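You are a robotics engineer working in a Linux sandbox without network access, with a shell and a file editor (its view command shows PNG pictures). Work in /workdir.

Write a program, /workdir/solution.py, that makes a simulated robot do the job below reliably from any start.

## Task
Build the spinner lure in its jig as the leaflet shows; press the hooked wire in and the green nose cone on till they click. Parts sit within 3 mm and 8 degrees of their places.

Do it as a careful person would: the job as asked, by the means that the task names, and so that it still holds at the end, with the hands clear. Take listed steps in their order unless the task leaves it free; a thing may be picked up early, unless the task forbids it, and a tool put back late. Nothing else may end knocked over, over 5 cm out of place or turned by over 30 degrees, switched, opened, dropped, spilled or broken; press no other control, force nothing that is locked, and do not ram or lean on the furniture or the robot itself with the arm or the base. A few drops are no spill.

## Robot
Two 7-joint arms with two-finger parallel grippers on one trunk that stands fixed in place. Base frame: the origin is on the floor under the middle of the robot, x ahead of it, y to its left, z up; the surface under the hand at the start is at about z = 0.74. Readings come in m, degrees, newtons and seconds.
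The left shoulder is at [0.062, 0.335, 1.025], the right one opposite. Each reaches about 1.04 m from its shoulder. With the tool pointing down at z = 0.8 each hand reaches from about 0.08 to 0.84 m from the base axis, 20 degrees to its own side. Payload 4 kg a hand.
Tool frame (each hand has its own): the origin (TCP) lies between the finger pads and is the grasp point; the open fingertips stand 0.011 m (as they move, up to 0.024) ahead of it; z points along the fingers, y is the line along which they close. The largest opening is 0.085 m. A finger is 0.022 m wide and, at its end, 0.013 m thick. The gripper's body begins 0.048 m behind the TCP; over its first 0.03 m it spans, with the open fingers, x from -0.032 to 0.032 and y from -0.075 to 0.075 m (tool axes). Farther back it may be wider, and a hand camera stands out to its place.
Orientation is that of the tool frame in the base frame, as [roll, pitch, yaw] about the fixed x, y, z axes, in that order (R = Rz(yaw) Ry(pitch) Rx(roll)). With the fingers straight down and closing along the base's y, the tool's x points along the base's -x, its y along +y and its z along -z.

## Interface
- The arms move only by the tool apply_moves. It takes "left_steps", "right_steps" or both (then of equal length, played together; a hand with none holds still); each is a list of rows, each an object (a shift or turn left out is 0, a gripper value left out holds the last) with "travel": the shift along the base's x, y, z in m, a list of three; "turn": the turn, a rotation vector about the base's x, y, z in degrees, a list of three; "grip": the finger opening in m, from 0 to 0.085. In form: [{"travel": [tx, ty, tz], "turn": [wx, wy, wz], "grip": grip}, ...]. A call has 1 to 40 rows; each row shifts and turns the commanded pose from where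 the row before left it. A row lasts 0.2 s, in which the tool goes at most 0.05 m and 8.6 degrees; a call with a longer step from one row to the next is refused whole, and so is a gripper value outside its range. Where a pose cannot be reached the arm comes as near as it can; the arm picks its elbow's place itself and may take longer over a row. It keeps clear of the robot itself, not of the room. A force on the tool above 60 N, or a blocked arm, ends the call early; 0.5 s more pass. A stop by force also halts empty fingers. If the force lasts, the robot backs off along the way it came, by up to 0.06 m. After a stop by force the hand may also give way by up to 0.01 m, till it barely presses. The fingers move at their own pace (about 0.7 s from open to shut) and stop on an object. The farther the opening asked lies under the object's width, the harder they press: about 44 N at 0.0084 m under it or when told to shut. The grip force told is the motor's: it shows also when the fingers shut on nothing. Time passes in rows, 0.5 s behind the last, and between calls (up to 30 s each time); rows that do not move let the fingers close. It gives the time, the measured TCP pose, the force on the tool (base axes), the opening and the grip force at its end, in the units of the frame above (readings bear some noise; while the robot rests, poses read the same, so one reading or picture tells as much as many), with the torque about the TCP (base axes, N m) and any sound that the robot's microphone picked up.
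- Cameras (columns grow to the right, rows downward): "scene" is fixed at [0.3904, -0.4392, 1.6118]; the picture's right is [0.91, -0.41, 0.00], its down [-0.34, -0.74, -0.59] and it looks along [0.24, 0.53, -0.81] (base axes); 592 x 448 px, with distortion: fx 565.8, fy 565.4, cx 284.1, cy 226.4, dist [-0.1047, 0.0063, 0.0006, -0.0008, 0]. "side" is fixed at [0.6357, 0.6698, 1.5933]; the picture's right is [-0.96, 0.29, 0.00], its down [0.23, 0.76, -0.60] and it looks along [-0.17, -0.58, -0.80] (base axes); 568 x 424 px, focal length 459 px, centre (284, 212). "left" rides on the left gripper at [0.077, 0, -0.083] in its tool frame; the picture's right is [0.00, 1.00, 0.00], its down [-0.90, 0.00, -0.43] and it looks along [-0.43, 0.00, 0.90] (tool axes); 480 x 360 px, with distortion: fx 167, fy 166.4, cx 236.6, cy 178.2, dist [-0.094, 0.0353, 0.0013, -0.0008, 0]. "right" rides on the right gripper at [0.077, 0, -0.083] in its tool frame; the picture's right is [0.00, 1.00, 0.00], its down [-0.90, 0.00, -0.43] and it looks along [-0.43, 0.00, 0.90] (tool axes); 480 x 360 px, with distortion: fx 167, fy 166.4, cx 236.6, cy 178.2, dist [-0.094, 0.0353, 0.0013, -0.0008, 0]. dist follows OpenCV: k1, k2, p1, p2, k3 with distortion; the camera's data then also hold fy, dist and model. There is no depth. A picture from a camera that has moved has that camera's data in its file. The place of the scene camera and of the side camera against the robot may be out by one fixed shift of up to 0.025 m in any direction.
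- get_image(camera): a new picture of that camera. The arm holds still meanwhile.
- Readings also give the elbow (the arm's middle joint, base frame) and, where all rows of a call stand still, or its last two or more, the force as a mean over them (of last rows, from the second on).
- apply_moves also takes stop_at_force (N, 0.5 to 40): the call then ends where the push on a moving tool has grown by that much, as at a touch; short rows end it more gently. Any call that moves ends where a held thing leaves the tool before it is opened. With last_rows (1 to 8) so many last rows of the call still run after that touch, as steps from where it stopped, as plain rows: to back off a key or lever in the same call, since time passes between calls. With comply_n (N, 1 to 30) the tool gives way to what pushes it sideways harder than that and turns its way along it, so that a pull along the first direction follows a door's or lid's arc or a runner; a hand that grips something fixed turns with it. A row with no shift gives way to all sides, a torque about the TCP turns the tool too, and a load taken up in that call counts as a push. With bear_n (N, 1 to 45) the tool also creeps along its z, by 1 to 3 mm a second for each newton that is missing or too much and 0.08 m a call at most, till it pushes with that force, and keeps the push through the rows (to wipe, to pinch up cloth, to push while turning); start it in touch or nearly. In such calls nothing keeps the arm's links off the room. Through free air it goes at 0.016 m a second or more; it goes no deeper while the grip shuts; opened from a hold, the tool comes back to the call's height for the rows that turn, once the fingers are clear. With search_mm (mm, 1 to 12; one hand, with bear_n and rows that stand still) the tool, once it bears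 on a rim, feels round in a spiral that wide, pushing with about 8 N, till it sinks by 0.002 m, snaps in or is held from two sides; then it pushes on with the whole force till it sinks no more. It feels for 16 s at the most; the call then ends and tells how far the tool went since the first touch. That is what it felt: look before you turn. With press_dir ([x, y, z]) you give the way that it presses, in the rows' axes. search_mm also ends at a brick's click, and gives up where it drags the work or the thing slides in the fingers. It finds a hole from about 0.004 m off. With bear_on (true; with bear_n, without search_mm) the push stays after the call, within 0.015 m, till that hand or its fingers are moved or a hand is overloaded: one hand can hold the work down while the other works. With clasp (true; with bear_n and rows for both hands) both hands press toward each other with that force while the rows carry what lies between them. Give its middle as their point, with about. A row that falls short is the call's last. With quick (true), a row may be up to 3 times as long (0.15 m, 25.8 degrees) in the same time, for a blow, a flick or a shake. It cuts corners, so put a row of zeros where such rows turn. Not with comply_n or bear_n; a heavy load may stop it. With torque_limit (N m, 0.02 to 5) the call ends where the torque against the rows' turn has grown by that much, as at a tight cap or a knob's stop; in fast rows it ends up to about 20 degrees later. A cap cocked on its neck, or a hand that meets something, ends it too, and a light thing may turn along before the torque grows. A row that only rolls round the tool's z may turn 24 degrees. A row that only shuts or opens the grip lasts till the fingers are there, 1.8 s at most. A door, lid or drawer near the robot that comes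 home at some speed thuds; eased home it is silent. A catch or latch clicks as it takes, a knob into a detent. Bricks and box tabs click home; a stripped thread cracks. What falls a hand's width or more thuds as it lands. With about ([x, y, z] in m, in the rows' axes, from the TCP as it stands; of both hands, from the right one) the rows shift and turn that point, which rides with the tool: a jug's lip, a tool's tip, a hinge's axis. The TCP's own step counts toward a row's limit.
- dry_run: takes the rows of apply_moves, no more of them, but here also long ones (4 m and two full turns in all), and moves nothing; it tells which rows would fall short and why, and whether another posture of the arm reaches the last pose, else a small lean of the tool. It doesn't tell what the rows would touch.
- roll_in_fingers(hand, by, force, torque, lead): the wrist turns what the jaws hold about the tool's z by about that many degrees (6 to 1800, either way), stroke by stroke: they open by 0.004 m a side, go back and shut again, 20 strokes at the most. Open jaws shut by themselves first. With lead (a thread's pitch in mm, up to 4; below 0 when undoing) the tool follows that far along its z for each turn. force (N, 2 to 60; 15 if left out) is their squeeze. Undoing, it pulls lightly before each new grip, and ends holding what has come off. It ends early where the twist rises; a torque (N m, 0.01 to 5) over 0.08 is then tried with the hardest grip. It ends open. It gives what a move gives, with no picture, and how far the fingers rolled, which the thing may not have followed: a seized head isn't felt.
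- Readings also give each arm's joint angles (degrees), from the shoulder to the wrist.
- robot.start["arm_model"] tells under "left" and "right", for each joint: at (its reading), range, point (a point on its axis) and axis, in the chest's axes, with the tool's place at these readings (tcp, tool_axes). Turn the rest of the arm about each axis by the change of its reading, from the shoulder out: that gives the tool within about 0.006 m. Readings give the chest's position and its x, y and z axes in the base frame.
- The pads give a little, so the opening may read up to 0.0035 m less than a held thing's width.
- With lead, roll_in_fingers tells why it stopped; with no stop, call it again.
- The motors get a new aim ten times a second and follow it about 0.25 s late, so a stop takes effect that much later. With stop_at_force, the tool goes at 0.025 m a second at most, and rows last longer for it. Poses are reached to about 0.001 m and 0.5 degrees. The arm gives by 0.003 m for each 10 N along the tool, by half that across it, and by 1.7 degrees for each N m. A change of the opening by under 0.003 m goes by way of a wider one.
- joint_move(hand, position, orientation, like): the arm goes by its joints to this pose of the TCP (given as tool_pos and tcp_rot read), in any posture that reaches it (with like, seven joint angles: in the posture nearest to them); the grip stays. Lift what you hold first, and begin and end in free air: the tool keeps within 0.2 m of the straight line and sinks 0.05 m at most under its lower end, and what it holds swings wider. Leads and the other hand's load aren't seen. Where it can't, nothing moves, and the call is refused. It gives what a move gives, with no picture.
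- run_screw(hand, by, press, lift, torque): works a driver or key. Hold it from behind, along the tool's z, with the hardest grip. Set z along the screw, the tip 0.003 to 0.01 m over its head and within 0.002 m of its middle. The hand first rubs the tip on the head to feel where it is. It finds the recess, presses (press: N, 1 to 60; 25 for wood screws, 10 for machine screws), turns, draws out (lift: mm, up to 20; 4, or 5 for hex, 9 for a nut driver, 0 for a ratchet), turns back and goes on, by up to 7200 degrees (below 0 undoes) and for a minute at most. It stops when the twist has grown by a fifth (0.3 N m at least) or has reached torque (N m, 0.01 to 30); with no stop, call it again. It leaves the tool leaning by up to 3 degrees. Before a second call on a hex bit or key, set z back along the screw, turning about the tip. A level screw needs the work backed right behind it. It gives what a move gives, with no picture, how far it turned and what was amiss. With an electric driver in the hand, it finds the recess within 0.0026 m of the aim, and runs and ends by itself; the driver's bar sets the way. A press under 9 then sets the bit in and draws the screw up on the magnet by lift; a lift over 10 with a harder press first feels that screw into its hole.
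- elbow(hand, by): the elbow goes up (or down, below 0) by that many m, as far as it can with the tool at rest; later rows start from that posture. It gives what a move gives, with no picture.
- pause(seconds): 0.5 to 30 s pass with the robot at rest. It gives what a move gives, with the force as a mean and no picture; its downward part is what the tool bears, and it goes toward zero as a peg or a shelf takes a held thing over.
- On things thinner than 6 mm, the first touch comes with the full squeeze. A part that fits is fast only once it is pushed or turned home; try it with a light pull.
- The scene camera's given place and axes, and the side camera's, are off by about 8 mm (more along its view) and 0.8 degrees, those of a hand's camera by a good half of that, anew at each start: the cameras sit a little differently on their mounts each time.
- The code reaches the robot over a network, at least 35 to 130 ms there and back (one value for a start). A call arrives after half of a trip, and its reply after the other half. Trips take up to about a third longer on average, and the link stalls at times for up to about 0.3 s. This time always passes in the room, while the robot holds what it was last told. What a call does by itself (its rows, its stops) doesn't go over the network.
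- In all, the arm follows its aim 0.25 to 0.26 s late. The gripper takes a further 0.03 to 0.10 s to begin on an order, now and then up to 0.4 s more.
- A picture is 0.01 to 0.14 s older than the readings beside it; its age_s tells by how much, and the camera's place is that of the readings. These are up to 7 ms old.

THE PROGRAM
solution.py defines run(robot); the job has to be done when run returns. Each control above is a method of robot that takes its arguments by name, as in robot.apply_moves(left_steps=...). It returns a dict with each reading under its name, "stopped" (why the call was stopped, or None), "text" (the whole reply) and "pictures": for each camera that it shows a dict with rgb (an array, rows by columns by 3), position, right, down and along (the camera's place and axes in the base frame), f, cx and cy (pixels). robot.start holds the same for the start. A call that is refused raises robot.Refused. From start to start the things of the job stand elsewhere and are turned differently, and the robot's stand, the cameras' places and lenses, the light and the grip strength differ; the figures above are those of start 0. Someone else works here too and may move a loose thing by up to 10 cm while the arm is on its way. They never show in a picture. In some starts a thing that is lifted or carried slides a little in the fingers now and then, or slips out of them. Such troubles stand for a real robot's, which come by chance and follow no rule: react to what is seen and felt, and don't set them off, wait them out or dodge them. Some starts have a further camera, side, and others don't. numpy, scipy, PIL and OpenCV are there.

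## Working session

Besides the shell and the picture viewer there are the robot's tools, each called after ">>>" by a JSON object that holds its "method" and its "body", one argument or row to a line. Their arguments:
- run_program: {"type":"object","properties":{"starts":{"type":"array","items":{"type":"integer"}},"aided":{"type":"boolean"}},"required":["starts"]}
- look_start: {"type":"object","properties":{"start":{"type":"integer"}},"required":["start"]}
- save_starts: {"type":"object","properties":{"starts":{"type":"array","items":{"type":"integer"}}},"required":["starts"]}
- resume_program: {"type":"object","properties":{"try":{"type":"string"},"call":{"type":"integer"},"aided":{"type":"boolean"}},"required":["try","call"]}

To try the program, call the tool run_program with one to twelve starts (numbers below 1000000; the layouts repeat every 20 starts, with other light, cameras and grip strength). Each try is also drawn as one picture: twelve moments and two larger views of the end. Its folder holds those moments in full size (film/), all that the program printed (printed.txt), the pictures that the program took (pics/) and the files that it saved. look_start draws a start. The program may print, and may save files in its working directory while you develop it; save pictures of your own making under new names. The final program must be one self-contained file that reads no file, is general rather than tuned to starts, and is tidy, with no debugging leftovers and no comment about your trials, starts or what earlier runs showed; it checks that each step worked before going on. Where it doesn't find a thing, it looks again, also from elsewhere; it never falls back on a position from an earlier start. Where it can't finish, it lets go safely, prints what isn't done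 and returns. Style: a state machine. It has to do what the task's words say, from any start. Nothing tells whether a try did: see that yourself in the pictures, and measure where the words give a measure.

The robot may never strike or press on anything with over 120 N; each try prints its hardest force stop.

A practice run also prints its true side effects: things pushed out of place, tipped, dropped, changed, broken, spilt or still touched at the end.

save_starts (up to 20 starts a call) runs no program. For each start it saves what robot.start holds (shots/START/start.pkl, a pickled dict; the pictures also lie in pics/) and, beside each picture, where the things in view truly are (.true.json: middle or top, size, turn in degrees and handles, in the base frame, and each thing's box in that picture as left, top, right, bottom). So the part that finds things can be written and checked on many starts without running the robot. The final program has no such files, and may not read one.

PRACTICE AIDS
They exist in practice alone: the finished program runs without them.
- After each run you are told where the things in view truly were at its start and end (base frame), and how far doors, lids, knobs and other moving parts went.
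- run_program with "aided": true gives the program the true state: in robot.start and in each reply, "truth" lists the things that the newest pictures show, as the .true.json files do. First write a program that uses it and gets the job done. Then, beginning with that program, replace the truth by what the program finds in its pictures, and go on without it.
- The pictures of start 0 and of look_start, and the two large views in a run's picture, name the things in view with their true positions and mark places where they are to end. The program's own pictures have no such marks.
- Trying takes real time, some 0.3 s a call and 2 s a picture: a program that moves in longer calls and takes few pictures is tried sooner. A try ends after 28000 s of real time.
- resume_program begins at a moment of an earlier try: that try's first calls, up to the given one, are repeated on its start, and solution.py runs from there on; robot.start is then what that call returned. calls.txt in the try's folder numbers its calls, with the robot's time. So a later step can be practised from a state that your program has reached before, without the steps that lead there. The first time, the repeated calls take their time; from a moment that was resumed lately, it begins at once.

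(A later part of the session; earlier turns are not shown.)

View /workdir/v/a.png

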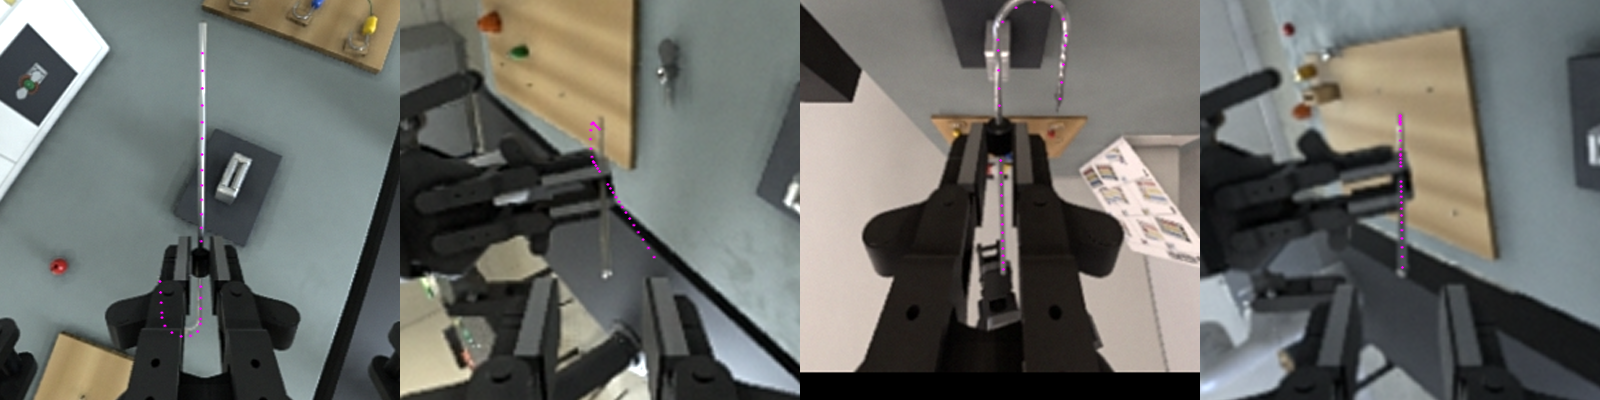

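```bash
cd /workdir/dev; wc -l *.py; cat build.sh; cat a_base.py b_motion.py
```

```text
   121 a_base.py
   410 b_motion.py
   200 c_view.py
   191 d_fixed.py
    28 e1.py
    30 e2.py
    19 e3.py
    24 e4.py
    66 e5.py
    47 e6.py
    19 e7.py
    16 e8.py
    17 e9.py
   188 e_wire.py
   138 f_parts.py
   105 g_propeller.py
    69 k_grasp.py
   218 l_things.py
   536 m_job.py
    14 mont.py
    82 off.py
   110 xdev.py
    97 xjob.py
    72 xlib.py
  2817 total
cd /workdir/dev; cat [a-w]_*.py "$@" > ../solution.py; python3 -m py_compile ../solution.py
import copy
import itertools

import numpy as np
import cv2
from scipy import ndimage
from scipy.optimize import least_squares
from scipy.spatial.transform import Rotation

MM = 0.001
EX, EY, UP = np.eye(3)


class Trouble(Exception):
    """A step did not work; the state machine decides how to go on."""


class NoWay(Trouble):
    """An arm has no free way to a pose, and has not moved."""


# ------------------------------------------------------------------ geometry

def unit(v):
    v = np.asarray(v, float)
    return v / np.maximum(np.linalg.norm(v, axis=-1, keepdims=True), 1e-12)


def norm(v):
    return np.linalg.norm(v, axis=-1)


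def turn(axis, degrees):
    return Rotation.from_rotvec(unit(axis) * np.radians(degrees)).as_matrix()


def rotvec(v):
    return cv2.Rodrigues(np.asarray(v, float))[0]


def turn_between(start, end):
    """The rotation vector, in degrees, that takes one orientation to another."""
    return Rotation.from_matrix(end @ start.T).as_rotvec(degrees=True)


def angle(a, b):
    return np.degrees(np.arccos(np.clip(np.sum(unit(a) * unit(b), -1), -1, 1)))


def swing(a, b):
    """The smallest rotation that takes direction a to direction b."""
    axis = np.cross(a, b)
    return turn(axis if norm(axis) > 1e-9 else across(a), angle(a, b))


def across(v):
    return unit(np.cross(v, EX if abs(unit(v)[0]) < 0.8 else EY))


def level(heading):
    return np.array([np.cos(np.radians(heading)), np.sin(np.radians(heading)), 0.0])


def bearing(heading, slant):
    """The direction that leans from straight up toward a heading."""
    return level(heading) * np.sin(np.radians(slant)) + UP * np.cos(np.radians(slant))


def heading_of(v):
    return np.degrees(np.arctan2(v[1], v[0]))


def frame(z, x):
    """Axes with this z, and with x as near as may be to the one given."""
    z = unit(z)
    y = unit(np.cross(z, x))
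    return np.column_stack([np.cross(y, z), y, z])


def leaning(heading, tilt):
    """Tool axes with the fingers leaning toward a heading and the camera on that side."""
    return turn(UP, heading) @ turn(EY, -tilt) @ np.diag([1.0, -1.0, -1.0])


class Pose:
    def __init__(self, p, R=None):
        self.p = np.array(p, float)
        self.R = np.eye(3) if R is None else np.array(R, float)

    def __matmul__(self, other):
        return Pose(self.out(other.p), self.R @ other.R)

    def inv(self):
        return Pose(-self.p @ self.R, self.R.T)

    def out(self, points):
        return np.asarray(points) @ self.R.T + self.p

    def into(self, points):
        return (np.asarray(points) - self.p) @ self.R

    def moved(self, shift):
        return Pose(self.p + shift, self.R)

    def nudged(self, step):
        """Shifted and turned about its own origin, both along the outer axes."""
        return Pose(self.p + step[:3], rotvec(step[3:6]) @ self.R)

    @property
    def x(self):
        return self.R[:, 0]

    @property
    def y(self):
        return self.R[:, 1]

    @property
    def z(self):
        return self.R[:, 2]


# ---------------------------------------------------------------- kinematics

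WIDEST = 0.085
LENS, LENS_DIP = Pose([0.077, 0, -0.083], frame([-0.43, 0, 0.903], EY)), 25.5
HAND_BALLS = np.array(
    [[0, y, -0.05, 0.027] for y in (-0.05, 0.05)]
    + [[0, y, -0.072, 0.036] for y in (-0.02, 0.02)]
    + [[0, 0, z, 0.047] for z in (-0.11, -0.15, -0.19, -0.23, -0.27)]
    + [[0.079, 0, -0.092, 0.024], [0.055, 0, -0.115, 0.018], [-0.058, 0, -0.10, 0.025]]
    + [[0.058, y, -0.165, 0.028] for y in (-0.028, 0.028)])


def tip_reach(gap):
    """How far the fingertips stand ahead of the TCP at an opening."""
    return np.interp(gap, [0, 0.02, 0.04, 0.06, 0.085], [0.024, 0.0235, 0.022, 0.0185, 0.011])


def hand_balls(gap):
    """Balls (x, y, z, radius) in the tool frame that cover the hand, the first four its fingers' ends."""
    fingers = [[0, side * (gap / 2 + out), tip_reach(gap) - back, radius]
               for back, out, radius in ((0.009, 0.005, 0.012), (0.027, 0.006, 0.013), (0.052, 0.012, 0.018))
               for side in (-1, 1)]
    return np.vstack([fingers, HAND_BALLS])


def finger_boxes(gap):
    """The middles of both fingers' ends in the tool frame, and their half size."""
    return (np.array([[0, side * (gap / 2 + 0.0065), tip_reach(gap) - 0.02] for side in (-1, 1)]),
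            np.array([0.011, 0.0065, 0.02]))


def spin(axis, angles):
    """Rotations by many angles (radians) about one axis."""
    k = np.cross(np.eye(3), axis)
    angles = np.asarray(angles)[..., None, None]
    return np.eye(3) + np.sin(angles) * k + (1 - np.cos(angles)) * (k @ k)


def zyz(R, sign):
    return (np.arctan2(sign * R[..., 1, 2], sign * R[..., 0, 2]),
            sign * np.arccos(np.clip(R[..., 2, 2], -1, 1)),
            np.arctan2(sign * R[..., 2, 1], -sign * R[..., 2, 0]))


class Kinematics:
    """One arm: where its links are at given joint angles, and which angles reach a pose."""

    def __init__(self, model, chest):
        self.at = np.array(model["at"])
        self.low, self.high = np.array(model["range"]).T
        self.points = chest.out(model["point"])
        self.axes = unit(np.array(model["axis"]) @ chest.R.T)
        x, _, z = np.array(model["tool_axes"])
        self.tool = chest @ Pose(model["tcp"], frame(z, x))
        points, axes, tcp, R = (a[0] for a in self.forward(np.zeros(7)))
        self.signs = np.sign([a[2] if i % 2 == 0 else a[1] for i, a in enumerate(axes)])
        self.shoulder = np.array([*points[0, :2], points[1, 2]])
        self.upper, self.fore, self.hand = np.diff([*points[[1, 3, 5], 2], tcp[2]])
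        self.upright = R

    def forward(self, q):
        q = np.atleast_2d(q)
        R, p = np.tile(np.eye(3), (len(q), 1, 1)), np.zeros((len(q), 3))
        points, axes = [], []
        for point, axis, change in zip(self.points, self.axes, np.radians(q - self.at).T):
            points.append(R @ point + p)
            axes.append(R @ axis)
            R = R @ spin(axis, change)
            p = points[-1] - R @ point
        return np.stack(points, 1), np.stack(axes, 1), R @ self.tool.p + p, R @ self.tool.R

    def pose(self, q):
        _, _, p, R = self.forward(q)
        return Pose(p[0], R[0])

    def balls(self, q, carried):
        """Balls that cover the arm and what it carries, for each row of joint angles."""
        points, _, p, R = self.forward(q)
        links = [points[:, a] + t * (points[:, a + 2] - points[:, a])
                 for a in (1, 3) for t in (0.2, 0.4, 0.6, 0.8, 1.0)]
        centres = np.concatenate([p[:, None] + carried[:, :3] @ R.transpose(0, 2, 1), np.stack(links, 1)], 1)
        return centres, np.r_[carried[:, 3], np.full(len(links), 0.06)]

    def postures(self, pose):
        """Joint angles that about reach a pose, with a cost for each, the easiest first."""
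        reach = pose.p - self.hand * pose.z - self.shoulder
        length = norm(reach)
        bend = (length ** 2 - self.upper ** 2 - self.fore ** 2) / (2 * self.upper * self.fore)
        if not -0.75 < bend < 0.92:
            return np.zeros((0, 7)), np.zeros(0)
        bend = np.arccos(bend)
        swivel = np.arange(-80.0, 81.0, 8.0)
        along = (self.upper ** 2 - self.fore ** 2 + length ** 2) / (2 * length)
        raised = spin(unit(reach), np.radians(swivel)) @ frame(reach, UP)[:, 0]
        elbow = along * unit(reach) + np.sqrt(self.upper ** 2 - along ** 2) * raised
        hinge = unit(np.cross(elbow, reach))
        upper = np.stack([np.cross(hinge, unit(elbow)), hinge, unit(elbow)], -1)
        wrist = (upper @ spin(EY, bend)).transpose(0, 2, 1) @ pose.R @ self.upright.T
        q = np.vstack([np.stack([*zyz(upper, 1), np.full(len(swivel), bend), *zyz(wrist, sign)], -1)
                       for sign in (1, -1)])
        q = np.degrees(q) * self.signs
        margin = np.minimum(q - self.low, self.high - q)
        outward = -20 * np.sign(self.shoulder[1])
        cost = (np.sum(np.clip(1 - margin / 35, 0, None) ** 2, 1) * 3
                + 3 * np.clip(1 - np.abs(q[:, 5]) / 35, 0, None) ** 2
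                + 2 * np.clip(1 - np.abs(q[:, 1]) / 20, 0, None) ** 2
                + ((np.tile(swivel, 2) - outward) / 60) ** 2)
        order = [i for i in np.argsort(cost) if margin[i].min() > 7]
        return q[order], cost[order]

    def refined(self, q, pose):
        """The joint angles near q that reach the pose exactly, or None."""
        q = np.array(q, float)
        for _ in range(12):
            points, axes, p, R = (a[0] for a in self.forward(q))
            error = np.r_[pose.p - p, 0.3 * np.radians(turn_between(R, pose.R))]
            if norm(error) < 0.3 * MM:
                return q if np.all((q > self.low + 3) & (q < self.high - 3)) else None
            J = np.vstack([np.cross(axes, p - points).T, 0.3 * axes.T])
            q += np.degrees(J.T @ np.linalg.solve(J @ J.T + 1e-4 * np.eye(6), error))
        return None


# ------------------------------------------------------------------ obstacles

def box_distance(local, half):
    over = np.abs(local) - half
    return norm(np.maximum(over, 0)) + np.minimum(over.max(-1), 0)


def behind_box(eye, points, pose, half):
    """Which points a box hides from an eye."""
    start, way = pose.into(eye), (points - eye) @ pose.R + 1e-9
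    ends = (-half - start) / way, (half - start) / way
    return np.maximum(np.minimum(*ends).max(-1), 0) < np.minimum(np.maximum(*ends).min(-1), 1)


def balls_at(pose, balls):
    return np.column_stack([pose.out(balls[:, :3]), balls[:, 3]])


class Room:
    """What the arms have to keep clear of: the table, and boxes that stand on it."""

    def __init__(self, table_z):
        self.table_z = table_z
        self.boxes, self.screens = {}, {}

    def put(self, name, pose, size):
        self.boxes[name] = (pose, np.asarray(size) / 2)

    def distances(self, points, skip=()):
        """How far points are from the table and from each box."""
        return [points[..., 2] - self.table_z] + [box_distance(pose.into(points), half)
                                                  for name, (pose, half) in self.boxes.items() if name not in skip]

    def distance(self, points, skip=()):
        return np.min(self.distances(points, skip), 0)

    def screen(self, name, pose, size):
        self.put(name, pose, size)
        self.screens[name] = self.boxes[name]


# --------------------------------------------------------------------- motion

class Arm:
    """One arm with its gripper: planned moves, straight moves and the latest readings."""

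    def __init__(self, robot, side, room):
        start = robot.start
        self.robot, self.side, self.room, self.other = robot, side, room, None
        chest = Pose(start["chest position"], np.array(start["chest axes"]).T)
        self.kin = Kinematics(start["arm_model"][side], chest)
        self.thing, self.held, self.width = None, None, 0
        self.lens, self.open_view, self.sounds = LENS, None, []
        self.read(start)
        self.aim = self.pose

    def read(self, reply):
        side = self.side
        self.reply = reply
        self.sounds.append(str(reply.get("heard")))
        self.pose = Pose(reply[side + "_tool_pos"],
                         Rotation.from_euler("xyz", reply[side + "_tcp_rot"], degrees=True).as_matrix())
        self.q = np.array(reply[side + "_joint angles"])
        self.gap = reply[side + "_finger_gap"]
        self.force = np.array(reply[side + "_wrist_force"])
        return reply

    def imagined(self, q, gap):
        """This arm, with empty fingers, at other joint angles."""
        arm = copy.copy(self)
        arm.q, arm.gap, arm.thing = q, gap, None
        return arm

    def hold(self, thing, pose):
        """Note that the hand has a thing, which is now at this pose."""
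        self.thing, self.held = thing, self.pose.inv() @ pose

    @property
    def load(self):
        """Where the held thing is."""
        return self.pose @ self.held

    def tool_for(self, pose):
        """The tool's pose that puts the held thing at a pose."""
        return pose @ self.held.inv()

    def balls(self, q, gap=None):
        carried = [] if self.thing is None else [balls_at(self.held, self.thing.balls[::3])]
        return self.kin.balls(q, np.vstack([hand_balls(self.gap if gap is None else gap), *carried]))

    def shape(self):
        """Balls that cover this arm where it now is, and boxes for its fingers' ends."""
        centres, radii = self.kin.balls(self.q, hand_balls(self.gap)[4:])
        middles, half = finger_boxes(self.gap)
        return (np.column_stack([centres[0] + self.pose.p - self.kin.pose(self.q).p, radii]),
                [(self.pose @ Pose(middle), half + 1.2 * MM) for middle in middles])

    def clearances(self, q, gap=None, reaching=False):
        """The room left to each obstacle at each row of joint angles; reaching, the hand may go among the parts."""
        centres, radii = self.balls(q, gap)
        others, other_radii = self.other.balls(self.other.q)
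        to_arm = (norm(centres[:, :, None] - others[0]) - other_radii).min(-1) - 0.01
        to_post = np.minimum(norm(centres[..., :2] - [-0.02, 0]),
                             norm(centres[..., :2] - self.kin.shoulder[:2]) + (centres[..., 2] > 1.0)) - 0.06
        to_room = self.room.distances(centres, ("parts",) if reaching else ())
        return (np.stack([to_arm, to_post, *to_room], 1) - radii)[..., 4 * reaching:].min(-1)

    def clearance(self, q, gap=None, reaching=False):
        return self.clearances(q, gap, reaching).min()

    def posture(self, pose, margin=0.008, near=None, gap=None):
        """The easiest free posture for a pose, and its cost; (None, inf) where there is none."""
        options, costs = self.kin.postures(pose)
        if near is not None and len(options):
            costs = costs + norm(options - near) / 120
        for i in np.argsort(costs)[:12]:
            q = self.kin.refined(options[i], pose)
            if q is not None and self.clearance(q, gap) > margin:
                return q, costs[i]
        return None, np.inf

    def is_free(self, stops, widest):
        """Whether a way keeps its distance from all things, and (seen from above) within a width of the straight line."""
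        q = np.vstack([np.linspace(a, b, 3 + int(np.abs(b - a).max() / 2)) for a, b in zip([self.q, *stops], stops)])
        tcp = self.kin.forward(q)[2]
        if norm((tcp[:, None] - np.linspace(tcp[0], tcp[-1], 20))[..., :2]).min(1).max() > widest:
            return False
        free, needed = self.clearances(q), 0.025
        for end in (0, -1):
            far = norm(tcp - tcp[end])[:, None]
            needed = np.minimum(needed, free[end] + 0.1 * far + np.clip(-free[end], 0, 0.5 * far) - 0.003)
        return bool(np.all(free > needed))

    def detours(self, goal):
        """Lists of joint angles to pass through on the way to a goal, the plainest first."""
        start, end = self.kin.pose(self.q).p, self.kin.pose(goal).p

        def via(share, rise, back):
            q, place = self.q + share * (goal - self.q), start + share * (end - start)
            axes, inward = self.kin.pose(q).R, unit((self.kin.shoulder - place) * [1, 1, 0]) * (self.thing is None)
            return self.kin.refined(q, Pose(place + rise * (UP + 0.4 * inward) - back * axes[:, 2], axes))

        yield []
        for room in (0, 0.04, 0.08, 0.14, 0.22):
            for shares in ([0.5], [0], [1], [0, 1], [0.25, 0.5, 0.75], [0, 0.25, 0.5, 0.75, 1]):
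                for back in (0, room):
                    yield [via(share, room - back, back) for share in shares]
        random = np.random.default_rng(0)
        for rise, back in ((0.08, 0), (0, 0.08)):
            first, last = ([] if q is None else [q] for q in (via(0, rise, back), via(1, rise, back)))
            for _ in range(80):
                q = self.q + random.uniform(0.2, 0.8) * (goal - self.q) + random.normal(0, 25, 7)
                q = np.clip(q, self.kin.low + 15, self.kin.high - 15)
                if self.clearance(q) > 0.03:
                    yield [*first, q, *last]

    def route(self, goal):
        """Joint angles to pass through on a free way to the goal. A load is not swung wide if that can be helped."""
        for widest in (np.inf,) if self.thing is None else (0.05, np.inf):
            for stops in self.detours(goal):
                if all(q is not None for q in stops) and self.is_free([*stops, goal], widest):
                    return [*stops, goal]
        raise NoWay(f"the {self.side} arm has no free way")

    def go(self, pose, q=None):
        """Go to a pose by the joints, along a way that is free."""
        if q is None:
            q, _ = self.posture(pose, near=self.q)
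        if q is None:
            raise NoWay(f"the {self.side} arm does not reach {np.round(pose.p, 3)}")
        stops = self.route(q)
        for stop in stops:
            self.joint_leg(stop, pose if stop is stops[-1] else self.kin.pose(stop))

    def joint_leg(self, q, pose, depth=0):
        """One joint move, halved where the tool would stray far from a straight line."""
        tcp = self.kin.forward(self.q + np.linspace(0, 1, 9)[:, None] * (q - self.q))[2]
        strays = norm(tcp - np.linspace(tcp[0], tcp[-1], 9)).max() > 0.15
        sinks = tcp[:, 2].min() < min(tcp[0, 2], tcp[-1, 2]) - 0.035
        if depth >= 3 or not (strays or sinks):
            try:
                reply = self.read(self.robot.joint_move(
                    hand=self.side, position=pose.p.tolist(), like=q.tolist(),
                    orientation=Rotation.from_matrix(pose.R).as_euler("xyz", degrees=True).tolist()))
                self.aim = self.pose if reply["stopped"] else pose
                if norm(self.pose.p - pose.p) > 0.01:
                    raise Trouble(f"the {self.side} arm was stopped: {reply['stopped']}")
                return
            except self.robot.Refused as refusal:
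                if depth >= 3:
                    raise Trouble(f"the {self.side} arm's move was refused: {refusal}")
        middle = (self.q + q) / 2
        self.joint_leg(middle, self.kin.pose(middle), depth + 1)
        self.joint_leg(q, pose, depth + 1)

    def rows(self, rows, **options):
        try:
            return self.read(self.robot.apply_moves(**{self.side + "_steps": rows}, **options))
        except self.robot.Refused as refusal:
            raise Trouble(f"the {self.side} arm's move was refused: {refusal}")

    def line(self, pose, step=0.03, **options):
        """Go straight to a pose. Tells whether the move was stopped on the way."""
        shift, rotation = pose.p - self.aim.p, turn_between(self.aim.R, pose.R)
        count = int(min(40, max(1, np.ceil(norm(shift) / step), np.ceil(norm(rotation) / 6))))
        reply = self.rows([{"travel": (shift / count).tolist(), "turn": (rotation / count).tolist()}] * count,
                          **options)
        arrived = not reply["stopped"] and norm(self.pose.p - pose.p) < 0.012
        self.aim = pose if arrived else self.pose
        return not arrived

    def shift(self, by, step=0.03, **options):
        return self.line(self.aim.moved(by), step, **options)

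    def settle(self, pose, within=0.4 * MM, tries=4):
        """Correct the aim till the tool is measured to be at a pose."""
        for _ in range(tries):
            rotation = turn_between(self.pose.R, pose.R)
            if norm(pose.p - self.pose.p) < within and norm(rotation) < 0.6:
                return
            self.line(self.aim.nudged([*(pose.p - self.pose.p), *np.radians(rotation) * (norm(rotation) > 0.3)]))

    def grip(self, opening):
        self.rows([{"grip": float(np.clip(opening, 0, WIDEST))}])

    def take(self, thing, pose, width):
        """Shut the fingers on a thing of this width, which is at this pose."""
        self.grip(0)
        self.hold(thing, pose)
        self.width = self.gap
        if not max(width - 0.004, 0.0008) < self.gap < width + 0.004:
            raise Trouble(f"the {self.side} hand has no proper hold of the {thing.name}")

    def has_hold(self):
        return self.thing is not None and self.gap > max(0.0008, 0.5 * self.width)

    def check_hold(self):
        if not self.has_hold():
            raise Trouble(f"the {self.thing.name} has left the {self.side} hand")

    def release(self, opening):
        self.grip(opening)
        self.thing = None

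    def rise(self):
        """Go straight up till the hand is well clear of the room."""
        for _ in range(5):
            centres, radii = self.balls(self.q)
            if (self.room.distance(centres) - radii).min() > 0.015 or self.shift(0.03 * UP, stop_at_force=6):
                return

    def look(self):
        view = View(self.robot.get_image(camera=self.side)["pictures"][self.side], self)
        if self.open_view is None:
            self.open_view = view
        return view

    def look_at(self, points, distances, headings, slants, rises=(5, 18, -8)):
        """A list with a picture of some points, empty where the arm can take none.

        The camera looks toward a heading, a slant off straight down, and has the first point
        a rise above the picture's middle. What is listed first is preferred.
        """
        if self.gap < WIDEST - 0.004:
            self.grip(WIDEST)
        points, hand, options = np.atleast_2d(points), hand_balls(WIDEST), []
        for ranked in itertools.product(*map(enumerate, (distances, headings, slants, rises))):
            ranks, (distance, heading, slant, rise) = zip(*ranked)
            axes = leaning(heading, slant + LENS_DIP - rise)
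            tool = Pose(points[0] + distance * bearing(heading + 180, slant) - axes @ self.lens.p, axes)
            free = self.room.distance(tool.out(hand[:, :3])) - hand[:, 3]
            if free.min() > 0.01 and self.open_view.from_tool(tool).sees(points, 8).all():
                postures, costs = self.kin.postures(tool)
                if len(costs):
                    options.append(((costs + norm(postures - self.q) / 120).min()
                                    + np.dot(ranks, [1, 0.5 * (len(headings) < 9), 0.8, 0.2]), tool))
        for _, tool in sorted(options, key=lambda option: option[0])[:40]:
            q, _ = self.posture(tool, 0.01, self.q)
            if q is not None:
                try:
                    self.go(tool, q)
                except NoWay:
                    continue
                return [self.look()]
        return []
```

```bash
cd /workdir/dev; cat m_job.py
```

```text
# -------------------------------------------------------------------- the job

TABLE_Z = 0.74
WIRE_IN_JIG = Pose([0, BEND, 0.024], frame(UP, -EY))
HOVER = 0.015
MOST_SETBACKS = 12


def seat_of(part):
    """A part's place on the finished lure, in the wire's frame."""
    below = PARTS[:PARTS.index(part)]
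    return Pose([0, 0, COLLAR_HALF + 0.001 + 2 * sum(other.half for other in below) + part.half])


def about(heading, spread=25):
    return [heading, heading - spread, heading + spread]


class Builder:
    """The job as a state machine: each state is a method that returns the next, or None at the end."""

    def __init__(self, robot):
        self.room = Room(TABLE_Z)
        self.arms = self.left, self.right = Arm(robot, "left", self.room), Arm(robot, "right", self.room)
        self.left.other, self.right.other = self.right, self.left
        self.todo, self.places, self.setbacks = [WIRE, *PARTS], {}, 0
        self.board = self.jig = self.wire = self.ground = None
        self.cone_clicked = False
        self.views = {arm: [] for arm in self.arms}

    @property
    def thing(self):
        return self.todo[0]

    def run(self):
        state = self.find_workplace
        while state is not None:
            try:
                state = state()
            except Trouble as trouble:
                print(f"Setback: {trouble}.")
                state = None if state in (self.give_up, self.finish) else self.again(self.recover)

    def again(self, state):
        """A state that repeats some work, as long as there have not been too many such."""
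        self.setbacks += 1
        return state if self.setbacks <= MOST_SETBACKS else self.give_up

    # -- states that find things

    def find_workplace(self):
        """Look over the table from high up for the leaflets, the parts board and the jig."""
        self.room.put("low things", Pose([0.7, 0, TABLE_Z]), [1.1, 2.4, 0.14])
        self.room.put("tall things", Pose([0.9, 0, TABLE_Z]), [0.6, 2.4, 0.56])
        for arm in self.arms:
            if arm.open_view is None:
                self.views[arm].append(arm.look())
        for x, y, z in ((0.45, 0.3, 1.12), (0.38, 0.2, 1.05), (0.42, 0.45, 1.15)):
            for arm, side in zip(self.arms, (1, -1)):
                arm.go(Pose([x, side * y, z], leaning(-90 * side, 25)))
                self.views[arm].append(arm.look())
            views = self.views[self.left] + self.views[self.right]
            board, jig, leaflets = find_board(views, TABLE_Z), find_jig(views, TABLE_Z), find_leaflets(views, TABLE_Z)
            if board and jig and leaflets:
                break
        else:
            raise Trouble("the board, the jig or the leaflet is not to be seen")
        self.board, self.room.boxes = board, {}
        self.note_jig(jig)
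        self.room.put("parts", Pose([0.55, 0, TABLE_Z]), [0.8, 2.4, 0.08])
        for number, leaflet in enumerate(leaflets):
            self.room.screen(f"leaflet {number}", leaflet @ Pose(LEAFLET_LEAN @ (LEAFLET_SIZE * [0.5, 0, 0.5]), LEAFLET_LEAN),
                             LEAFLET_SIZE + 0.012)
        return self.calibrate_hands

    def calibrate_hands(self):
        """Find from the board's edges how each hand's camera sits."""
        middle = self.board.p
        self.park(self.left)
        for offset, heading, slants in ((-0.13, 135, (0, 12)), (-0.1, 85, (32, 22)), (-0.15, 45, (8, 0))):
            self.views[self.right] += self.right.look_at(middle + offset * EY, (0.23, 0.27), about(heading, 15), slants, (10,))
        self.park(self.right)
        views = self.scan()
        self.views[self.left] += views
        for arm in (self.right, self.left):
            board, misfit = calibrate(arm, self.views[arm], self.board)
            if misfit > 0.6:
                raise Trouble(f"the {arm.side} camera does not show the board's edges plainly")
        self.board = board
        self.room.put("board", board.moved(-BOARD_SIZE[2] / 2 * UP), BOARD_SIZE + 0.001)
        self.room.put("holder", find_holder(views, board), HOLDER_SIZE + 0.002)
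        self.ground = Ground(board, self.jig, TABLE_Z)
        self.note_places(views, self.todo)
        return self.locate

    def locate(self):
        """Look closely at the next thing where it was last seen."""
        if self.thing not in self.places:
            return self.search
        guess = self.places[self.thing]
        pose = self.thing.fit(self.thing.inspect(self.left, guess, self.ground), guess, self.ground)
        if pose is None:
            return self.search
        self.places[self.thing] = pose
        return self.pick

    def search(self):
        """Look for the next thing round its last place, then all over the table."""
        thing, last = self.thing, self.places.pop(self.thing, None)
        if last is not None:
            self.note_places([view for heading in (-90, -20, 50) for view in self.left.look_at(
                [*last.p[:2], TABLE_Z], (0.24, 0.28), about(heading), (15, 5, 25), (15,))], [thing])
        if thing not in self.places:
            views = self.scan()
            self.note_places(views, self.todo)
            if thing not in self.places:
                self.note_places(views + self.scan_wider(), [thing])
        if thing not in self.places:
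            self.setbacks += 3
            raise Trouble(f"the {thing.name} is not to be seen")
        return self.again(self.locate)

    # -- states that take things

    def pick(self):
        """Take the next thing with the left hand, in a way that serves for fitting it."""
        thing, pose = self.thing, self.places[self.thing]
        plan = self.handing_plan if thing is WIRE else self.threading_plan
        grasp = reachable(self.left, thing.grasps(self.room, pose, self.neighbours()), 12,
                          lambda grasp: plan(thing.gripped(grasp.pose.inv() @ pose), grasp.q)[0])
        if grasp is None:
            return self.set_aside
        self.take(grasp)
        return self.hand_over if thing is WIRE else self.thread

    def set_aside(self):
        """Carry a thing that lies awkwardly to a free place on the board."""
        grasp = reachable(self.left, self.thing.rough_grasps(self.room, self.places[self.thing], self.neighbours()), 20)
        if grasp is None:
            raise Trouble(f"the fingers have no way to the {self.thing.name}")
        self.take(grasp)
        self.lay_down(self.left)
        return self.again(self.locate)

    def hand_over(self):
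        """The right hand takes the wire by its tip, along its shaft."""
        left, right = self.arms
        _, offer, left_q, hold, right_q = self.handing_plan(left.held, left.q)
        if offer is None:
            raise Trouble("the hands cannot meet")
        left.go(left.tool_for(offer), left_q)
        right.grip(0.025)
        right.go((offer @ hold).moved(0.05 * offer.z), right_q)
        wire = self.refit_load(left, [left.look(), right.look()])
        goal = wire @ hold
        right.settle(goal.moved(0.04 * wire.z))
        try:
            if right.shift(-0.04 * wire.z, 0.004, stop_at_force=4):
                raise Trouble("the right hand met something on its way to the wire")
            right.settle(goal)
            right.take(WIRE, wire, 2 * WIRE_RADIUS)
        except Trouble:
            right.release(0.025)
            right.shift(0.05 * wire.z)
            raise
        left.release(left.gap + 0.024)
        left.shift(-0.06 * left.pose.z)
        self.park(left, 0.0)
        return self.insert

    # -- states that build

    def insert(self):
        """Stand the wire in the jig's slot and press it in till it clicks."""
        left, right = self.arms
        depth = -WIRE_FOOT - WIRE_IN_JIG.p[2]
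        for attempt in range(4):
            hover = (self.jig @ WIRE_IN_JIG).moved((depth + HOVER) * UP)
            if attempt == 0:
                right.go(right.tool_for(hover.moved(0.012 * UP)))
            right.settle(right.tool_for(hover))
            points = np.vstack([hover.out([[BEND, 0, -0.05], [0, 0, 0.04]]), self.jig.p])
            views = [view for side in (1, -1) for view in left.look_at(
                points, (0.16, 0.19), heading_of(hover.x) + side * np.array([40, 52, 28, 64]), (55, 45, 35))]
            self.refit_load(right, [right.look(), *views])
            if not self.refit_jig(views):
                continue
            seated = self.jig @ WIRE_IN_JIG
            right.settle(right.tool_for(seated.moved((depth + 0.003) * UP)))
            right.sounds.clear()
            if not right.shift(-0.012 * UP, 0.001, stop_at_force=4):
                right.shift((seated.p[2] + 0.004 - right.load.p[2]) * UP, 0.002, stop_at_force=7)
            right.check_hold()
            if right.load.p[2] < seated.p[2] + 0.008 and self.press(right, 16):
                right.release(0.02)
                right.shift(0.06 * UP)
                self.note_wire(seated)
                return self.next_thing
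            right.shift((hover.p[2] - right.load.p[2]) * UP, 0.005)
        raise Trouble("the wire does not click into the jig")

    def thread(self):
        """Bring the part over the wire's tip and slide it down to its place."""
        part, left = self.thing, self.left
        _, turned, q = self.threading_plan(left.held, left.q)
        if turned is None:
            raise Trouble(f"the {part.name} cannot be brought over the wire")

        def over_tip(height, aside=(0, 0)):
            return left.tool_for(self.wire @ Pose([*aside, WIRE_TIP + height + part.half], turned))

        left.go(over_tip(2 * HOVER), q)
        for aside in np.array([(0, 0), (0, 0), (1, 0), (-1, 0), (0, 1), (0, -1)]) * 1.3 * MM:
            left.settle(over_tip(HOVER))
            left.check_hold()
            views = self.watch(heading_of(left.pose.z) + 180)
            if not self.refit_wire(views):
                self.park(self.right)
                return self.again(self.thread)
            self.refit_load(left, views + [left.look()])
            left.settle(over_tip(0.003, aside), 0.3 * MM)
            left.sounds.clear()
            left.shift(-0.009 * UP, 0.001, stop_at_force=3.5)
            left.check_hold()
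            if self.wire.into(left.load.p)[2] - part.half < WIRE_TIP - 0.0035:
                return self.press_cone if part is CONE else self.slide_down
            left.line(over_tip(HOVER))
        raise Trouble(f"the {part.name} does not go onto the wire")

    def slide_down(self):
        """Lower the threaded part along the wire, and let it go."""
        left, seat = self.left, self.wire @ seat_of(self.thing)
        for most in (4, 5, 6, 8):
            if left.has_hold() and left.load.p[2] > seat.p[2] + 0.005:
                left.shift((seat.p[2] + 0.0015 - left.load.p[2]) * UP, 0.004, stop_at_force=most)
        self.let_go_at_wire()
        return self.check

    def straighten(self):
        """Grip the propeller where it sits on the wire, and turn it into line with the slot."""
        left = self.left
        left.rise()
        del self.room.boxes["lure"]
        grasp = reachable(left, self.thing.grasps(self.room, self.places[self.thing], self.neighbours()), 12)
        self.note_wire(self.wire)
        if grasp is None:
            raise Trouble(f"the fingers have no way to the {self.thing.name}")
        self.grip(grasp)
        left.settle(left.tool_for(Pose(left.load.p + 0.001 * UP, turn(UP, -self.skew(left.load)) @ left.load.R)))
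        self.let_go_at_wire()
        return self.check

    def press_cone(self):
        """Press the cone onto the wire's tip till it clicks."""
        self.cone_clicked = self.press(self.left, 18)
        self.let_go_at_wire()
        return self.check

    def tamp_cone(self):
        """Press on the cone's top with shut fingers."""
        left, top = self.left, self.wire.out(seat_of(self.thing).p + (self.thing.half + 0.006) * UP)
        left.rise()
        left.grip(0)
        left.go(Pose(top + (tip_reach(0) + 0.04) * UP, leaning(heading_of(self.wire.x), 0)))
        left.settle(left.aim.moved(-0.025 * UP))
        left.sounds.clear()
        left.shift(-0.014 * UP, 0.001, stop_at_force=4)
        self.cone_clicked = self.press(left, 25)
        left.shift(0.05 * UP)
        if not self.cone_clicked:
            raise Trouble("the cone does not click")
        return self.check

    def check(self):
        """See that the part sits in its place on the wire."""
        part = self.thing
        pose = self.seated(part, [self.right.look(), self.left.look()])
        if pose is None:
            self.park(self.left, 0.0)
            views = self.watch(90)
            self.refit_wire(views)
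            pose = self.seated(part, views)
        if pose is None:
            self.park(self.right)
            return self.locate
        self.places[part] = pose
        if part is CONE:
            return self.next_thing if self.cone_clicked else self.tamp_cone
        return self.again(self.straighten) if part.keyed and abs(self.skew(pose)) > 4.5 else self.next_thing

    def next_thing(self):
        print(f"The {self.thing.name} is in place.")
        self.places.pop(self.todo.pop(0), None)
        self.setbacks = 0
        self.left.rise()
        self.park(self.right)
        return self.locate if self.todo else self.finish

    # -- states that recover and end

    def recover(self):
        """Lay down what the hands hold, and take up the job again."""
        self.free_hands()
        if self.ground is None:
            return self.calibrate_hands if self.board else self.find_workplace
        for arm in self.arms:
            self.park(arm)
        if not self.todo:
            return self.finish
        last = self.places.get(self.thing)
        return self.check if self.wire and last and norm((last.p - self.wire.p)[:2]) < 0.03 else self.locate

    def give_up(self):
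        print("Not done: " + ", ".join(f"fitting the {thing.name}" for thing in self.todo) + ".")
        self.free_hands()

    def finish(self):
        print("The lure is built.")
        self.park(self.left)

    # -- what is known of the room

    def note_jig(self, jig):
        self.jig = jig
        self.room.put("plate", jig.moved((PLATE_SIZE[2] / 2 - JIG_HEIGHT) * UP), PLATE_SIZE + 0.002)
        self.room.put("block", jig.moved(-JIG_HEIGHT / 2 * UP), [0.03, 0.06, JIG_HEIGHT])

    def note_wire(self, wire):
        self.wire = wire
        self.note_jig(wire @ WIRE_IN_JIG.inv())
        self.room.put("lure", wire.moved(0.045 * UP), [0.06, 0.028, 0.14])

    def note_places(self, views, things):
        for thing in things:
            pose = thing.find(views, self.ground)
            if pose is not None:
                self.places[thing] = pose

    def neighbours(self):
        """Balls that cover the other loose things."""
        return np.vstack([np.zeros((0, 4))] + [balls_at(pose, thing.balls) for thing, pose in self.places.items()
                                               if thing is not self.thing])

    def seen_jig(self, views):
        """The jig's pose in new pictures, or None."""
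        jig, seen = fit_jig(views, self.jig, 0.005)
        return jig if seen > 0.8 else find_jig(views, TABLE_Z)

    def refit_jig(self, views):
        """Measure the jig's place anew. Tells whether it was about where it had been."""
        before, jig = self.jig, self.seen_jig(views)
        if jig is None:
            raise Trouble("the jig is not to be seen")
        self.note_jig(jig)
        return norm(jig.p - before.p) < 0.012

    def refit_wire(self, views):
        """Measure the standing wire's place anew. Tells whether it was about where it had been."""
        before, jig = self.wire, self.seen_jig(views)
        wire, seen = fit_shaft(views, jig @ WIRE_IN_JIG if jig else before, seat_of(self.thing).p[2] - self.thing.half + 0.002)
        if jig is None and seen < 0.5:
            raise Trouble("the wire in the jig is not to be seen")
        self.note_wire(wire)
        return norm(wire.p - before.p) < 0.012

    def refit_load(self, arm, views):
        """Measure anew how a hand holds its thing, and give the thing's pose."""
        arm.check_hold()
        pose = arm.thing.fit_held(views, arm.load, arm.pose)
        if pose is None:
            raise Trouble(f"the {arm.thing.name} is not to be seen in the {arm.side} hand")
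        arm.hold(arm.thing, pose)
        return pose

    def seated(self, part, views):
        """The part's pose if the pictures show it in its place on the wire, else None."""
        seat = self.wire @ seat_of(part)
        pose = part.fit_held(views, seat)
        return pose if pose and norm((pose.p - seat.p) * [1, 1, 0.5]) < 0.004 else None

    def skew(self, pose):
        """By how many degrees a part on the wire is turned out of line with the slot."""
        return (heading_of(pose.x) - heading_of(self.wire.x) + 90) % 180 - 90

    # -- looking

    def scan(self):
        """Pictures of the board and of the table round it."""
        stops = ((0.13, -90, 17), (0, -90, 17), (-0.15, -90, 17), (-0.08, -25, 25), (0.08, 10, 0))
        return [view for offset, heading, slant in stops for view in self.left.look_at(
            self.board.p + offset * EY, (0.26, 0.3), about(heading, 12), (slant, slant / 2), (15,))]

    def scan_wider(self):
        """Pictures of the table round the jig and far from the board."""
        spots = [self.jig.p + shift for shift in ([0.12, 0.05, 0], [-0.12, 0.05, 0], [0, -0.12, 0])]
        spots += [self.board.p + [x, y, 0] for x in (-0.17, 0.2) for y in (-0.12, 0.15)]
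        return [view for spot in spots for view in self.left.look_at(
            [*spot[:2], TABLE_Z], (0.26, 0.3), ALL_ROUND, (10, 25), (15,))]

    def watch(self, heading):
        """Two pictures of the wire's tip by the right hand, from either side of a heading."""
        points = self.wire.out([[0, 0, WIRE_TIP], [0, 0, WIRE_TIP + 0.045], [0, 0, -0.04]])
        views = []
        for turns in ([38, 26, 50, 14, 0], [-76, -64, -52, -40, 64, 52, 40]):
            views += self.right.look_at(points, (0.17, 0.2), heading + np.array(turns), (60, 50), (12, 22))
            heading = heading_of(views[0].camera.z) if views else heading + 38
        if not views:
            raise Trouble("the right hand has no view of the wire")
        return views

    # -- plans

    def handing_plan(self, held, near):
        """How to hand over a wire that is held like this: cost, wire pose, left posture, right hold and posture."""
        best = (np.inf, None, None, None, None)
        for heading, slant in itertools.product(about(-90), (45, 35, 55)):
            offer = Pose(self.jig.p + [0, 0.09, 0.085], frame(bearing(heading, slant), UP) @ frame(UP, -held.R[2]).T)
            left, right = self.left.imagined(self.left.q, 0.012), self.right.imagined(self.right.q, 0.025)
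            left.q, cost = left.posture(offer @ held.inv(), near=near)
            if left.q is None or cost > best[0]:
                continue
            right.other = left
            for way in (1, -1):
                hold = Pose([0, 0, WIRE_TIP - 0.008], frame(-UP, way * EX))
                q, more = right.posture((offer @ hold).moved(0.05 * offer.z), 0.005)
                near = None if q is None else right.kin.refined(q, offer @ hold)
                if near is not None and right.clearance(near, reaching=True) > -0.008 and cost + more < best[0]:
                    best = (cost + more, offer, left.q, hold, q)
        return best

    def threading_plan(self, held, near):
        """How to thread a part that is held like this: cost, the part's axes on the wire, and the posture."""
        part, best = self.thing, (np.inf, None, None)
        lean = heading_of(self.wire.x) + heading_of(held.R[2])
        for yaw in (0, 180) if part.keyed else [heading - lean for heading in about(-90)]:
            turned = turn(UP, yaw)
            tool = self.wire @ Pose([0, 0, WIRE_TIP + 2 * HOVER + part.half], turned) @ held.inv()
            q, cost = self.left.posture(tool, 0.004, near, part.width)
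            cost += (angle(level(lean + yaw), -EY) / 40) ** 2
            if cost < best[0]:
                best = (cost, turned, q)
        return best

    # -- moves

    def park(self, arm, beyond=0.25):
        """Take a hand out of the other's way, to its own side of the workplace."""
        side, y = (1, self.board.p[1]) if arm is self.left else (-1, self.jig.p[1])
        for x, z in ((0.38, 1.0), (0.33, 1.08), (0.45, 1.12)):
            pose = Pose([x, y + side * beyond, z], leaning(-70 * side, 20))
            q, _ = arm.posture(pose, 0.02, arm.q)
            if q is not None:
                return arm.go(pose, q)

    def grip(self, grasp):
        """Come down on the next thing with the left hand, and shut the fingers on it."""
        thing, arm, pose = self.thing, self.left, self.places[self.thing]
        arm.grip(grasp.opening)
        arm.go(grasp.above, grasp.q)
        seen = thing.fit_held([arm.look()], pose)
        if seen is None or norm(seen.p - pose.p) > 0.004:
            raise Trouble(f"the {thing.name} no longer lies where it was seen")
        if not arm.line(grasp.pose.moved(0.008 * UP), 0.005, stop_at_force=4):
            arm.settle(grasp.pose.moved(0.008 * UP))
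            if arm.shift(-0.008 * UP, 0.002, stop_at_force=3.5) or arm.force[2] > 1.8:
                arm.shift(0.0007 * UP)
        if norm(arm.pose.p - grasp.pose.p) > 0.003:
            raise Trouble(f"the fingers met something over the {thing.name}")
        arm.take(thing, arm.pose @ thing.gripped(arm.pose.inv() @ pose), grasp.width)

    def take(self, grasp):
        """Grip the next thing, lift it and see how it is held."""
        self.grip(grasp)
        self.left.shift(0.05 * UP)
        self.refit_load(self.left, [self.left.look()])

    def press(self, arm, most):
        """Press down in small steps till there is a click, and take the push off again. Tells whether there was."""
        for _ in range(24):
            if "snap" in arm.sounds or arm.force[2] > most:
                break
            arm.shift(-0.001 * UP)
        arm.shift((arm.pose.p[2] - arm.aim.p[2]) * UP)
        return "snap" in arm.sounds

    def let_go_at_wire(self):
        """Open the left hand and draw it back from the wire."""
        arm = self.left
        back = -level(heading_of(arm.pose.z))
        self.places[arm.thing] = arm.load
        arm.release(arm.gap + 0.016)
        arm.shift(0.03 * back + 0.012 * UP, 0.01)
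        arm.shift(0.035 * back + 0.03 * UP)

    def free_hands(self):
        for arm in self.arms:
            if arm.thing is not None:
                self.places[arm.thing] = arm.load
            if arm.thing is not None and not arm.has_hold():
                arm.release(arm.width + 0.012)
            arm.rise()
        for arm in self.arms:
            if arm.thing is not None:
                self.lay_down(arm)

    def lay_down(self, arm):
        """Put the held thing on the freest place of the board, as near as may be to how it should lie."""
        thing = arm.thing
        spots = self.board.out(level_grid((-0.06, -0.11), (0.061, 0.05), 0, 0.02).reshape(-1, 3))
        others = np.vstack([self.neighbours()[:, :3], self.room.boxes["holder"][0].p])
        spot = spots[norm(spots[:, None] - others).min(1).argmax()]
        if arm is self.right:
            self.park(self.left)
        options = []
        for heading, tilt in itertools.product(ALL_ROUND, range(-70, 71, 10)):
            tool = Pose([0, 0, 0], leaning(heading, tilt))
            balls = balls_at(tool @ arm.held, thing.balls)
            foot = (balls[:, 2] - balls[:, 3]).min()
            lowest = min(foot, tool.out(finger_points(arm.gap + 0.012))[:, 2].min() - 0.001)
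            tool = tool.moved(spot - [*balls[:, :2].mean(0), lowest - 0.045])
            options.append((thing.unrest((tool @ arm.held).R) / 10 + 300 * (foot - lowest) + abs(tilt) / 40, tool))
        for _, tool in sorted(options, key=lambda option: option[0]):
            q, cost = arm.posture(tool, 0.002, arm.q)
            low = None if q is None else arm.kin.refined(q, tool.moved(-0.045 * UP))
            if cost < 5 and low is not None and arm.imagined(low, arm.gap).clearance(low, reaching=True) > 0.002:
                arm.go(tool, q)
                arm.shift(-0.035 * UP, 0.005, stop_at_force=4)
                arm.shift(-0.011 * UP, 0.002, stop_at_force=2.5)
                self.places[thing] = arm.load
                arm.release(arm.gap + 0.012)
                return arm.rise()
        raise Trouble(f"there is no way to lay the {thing.name} down")


def run(robot):
    Builder(robot).run()
```

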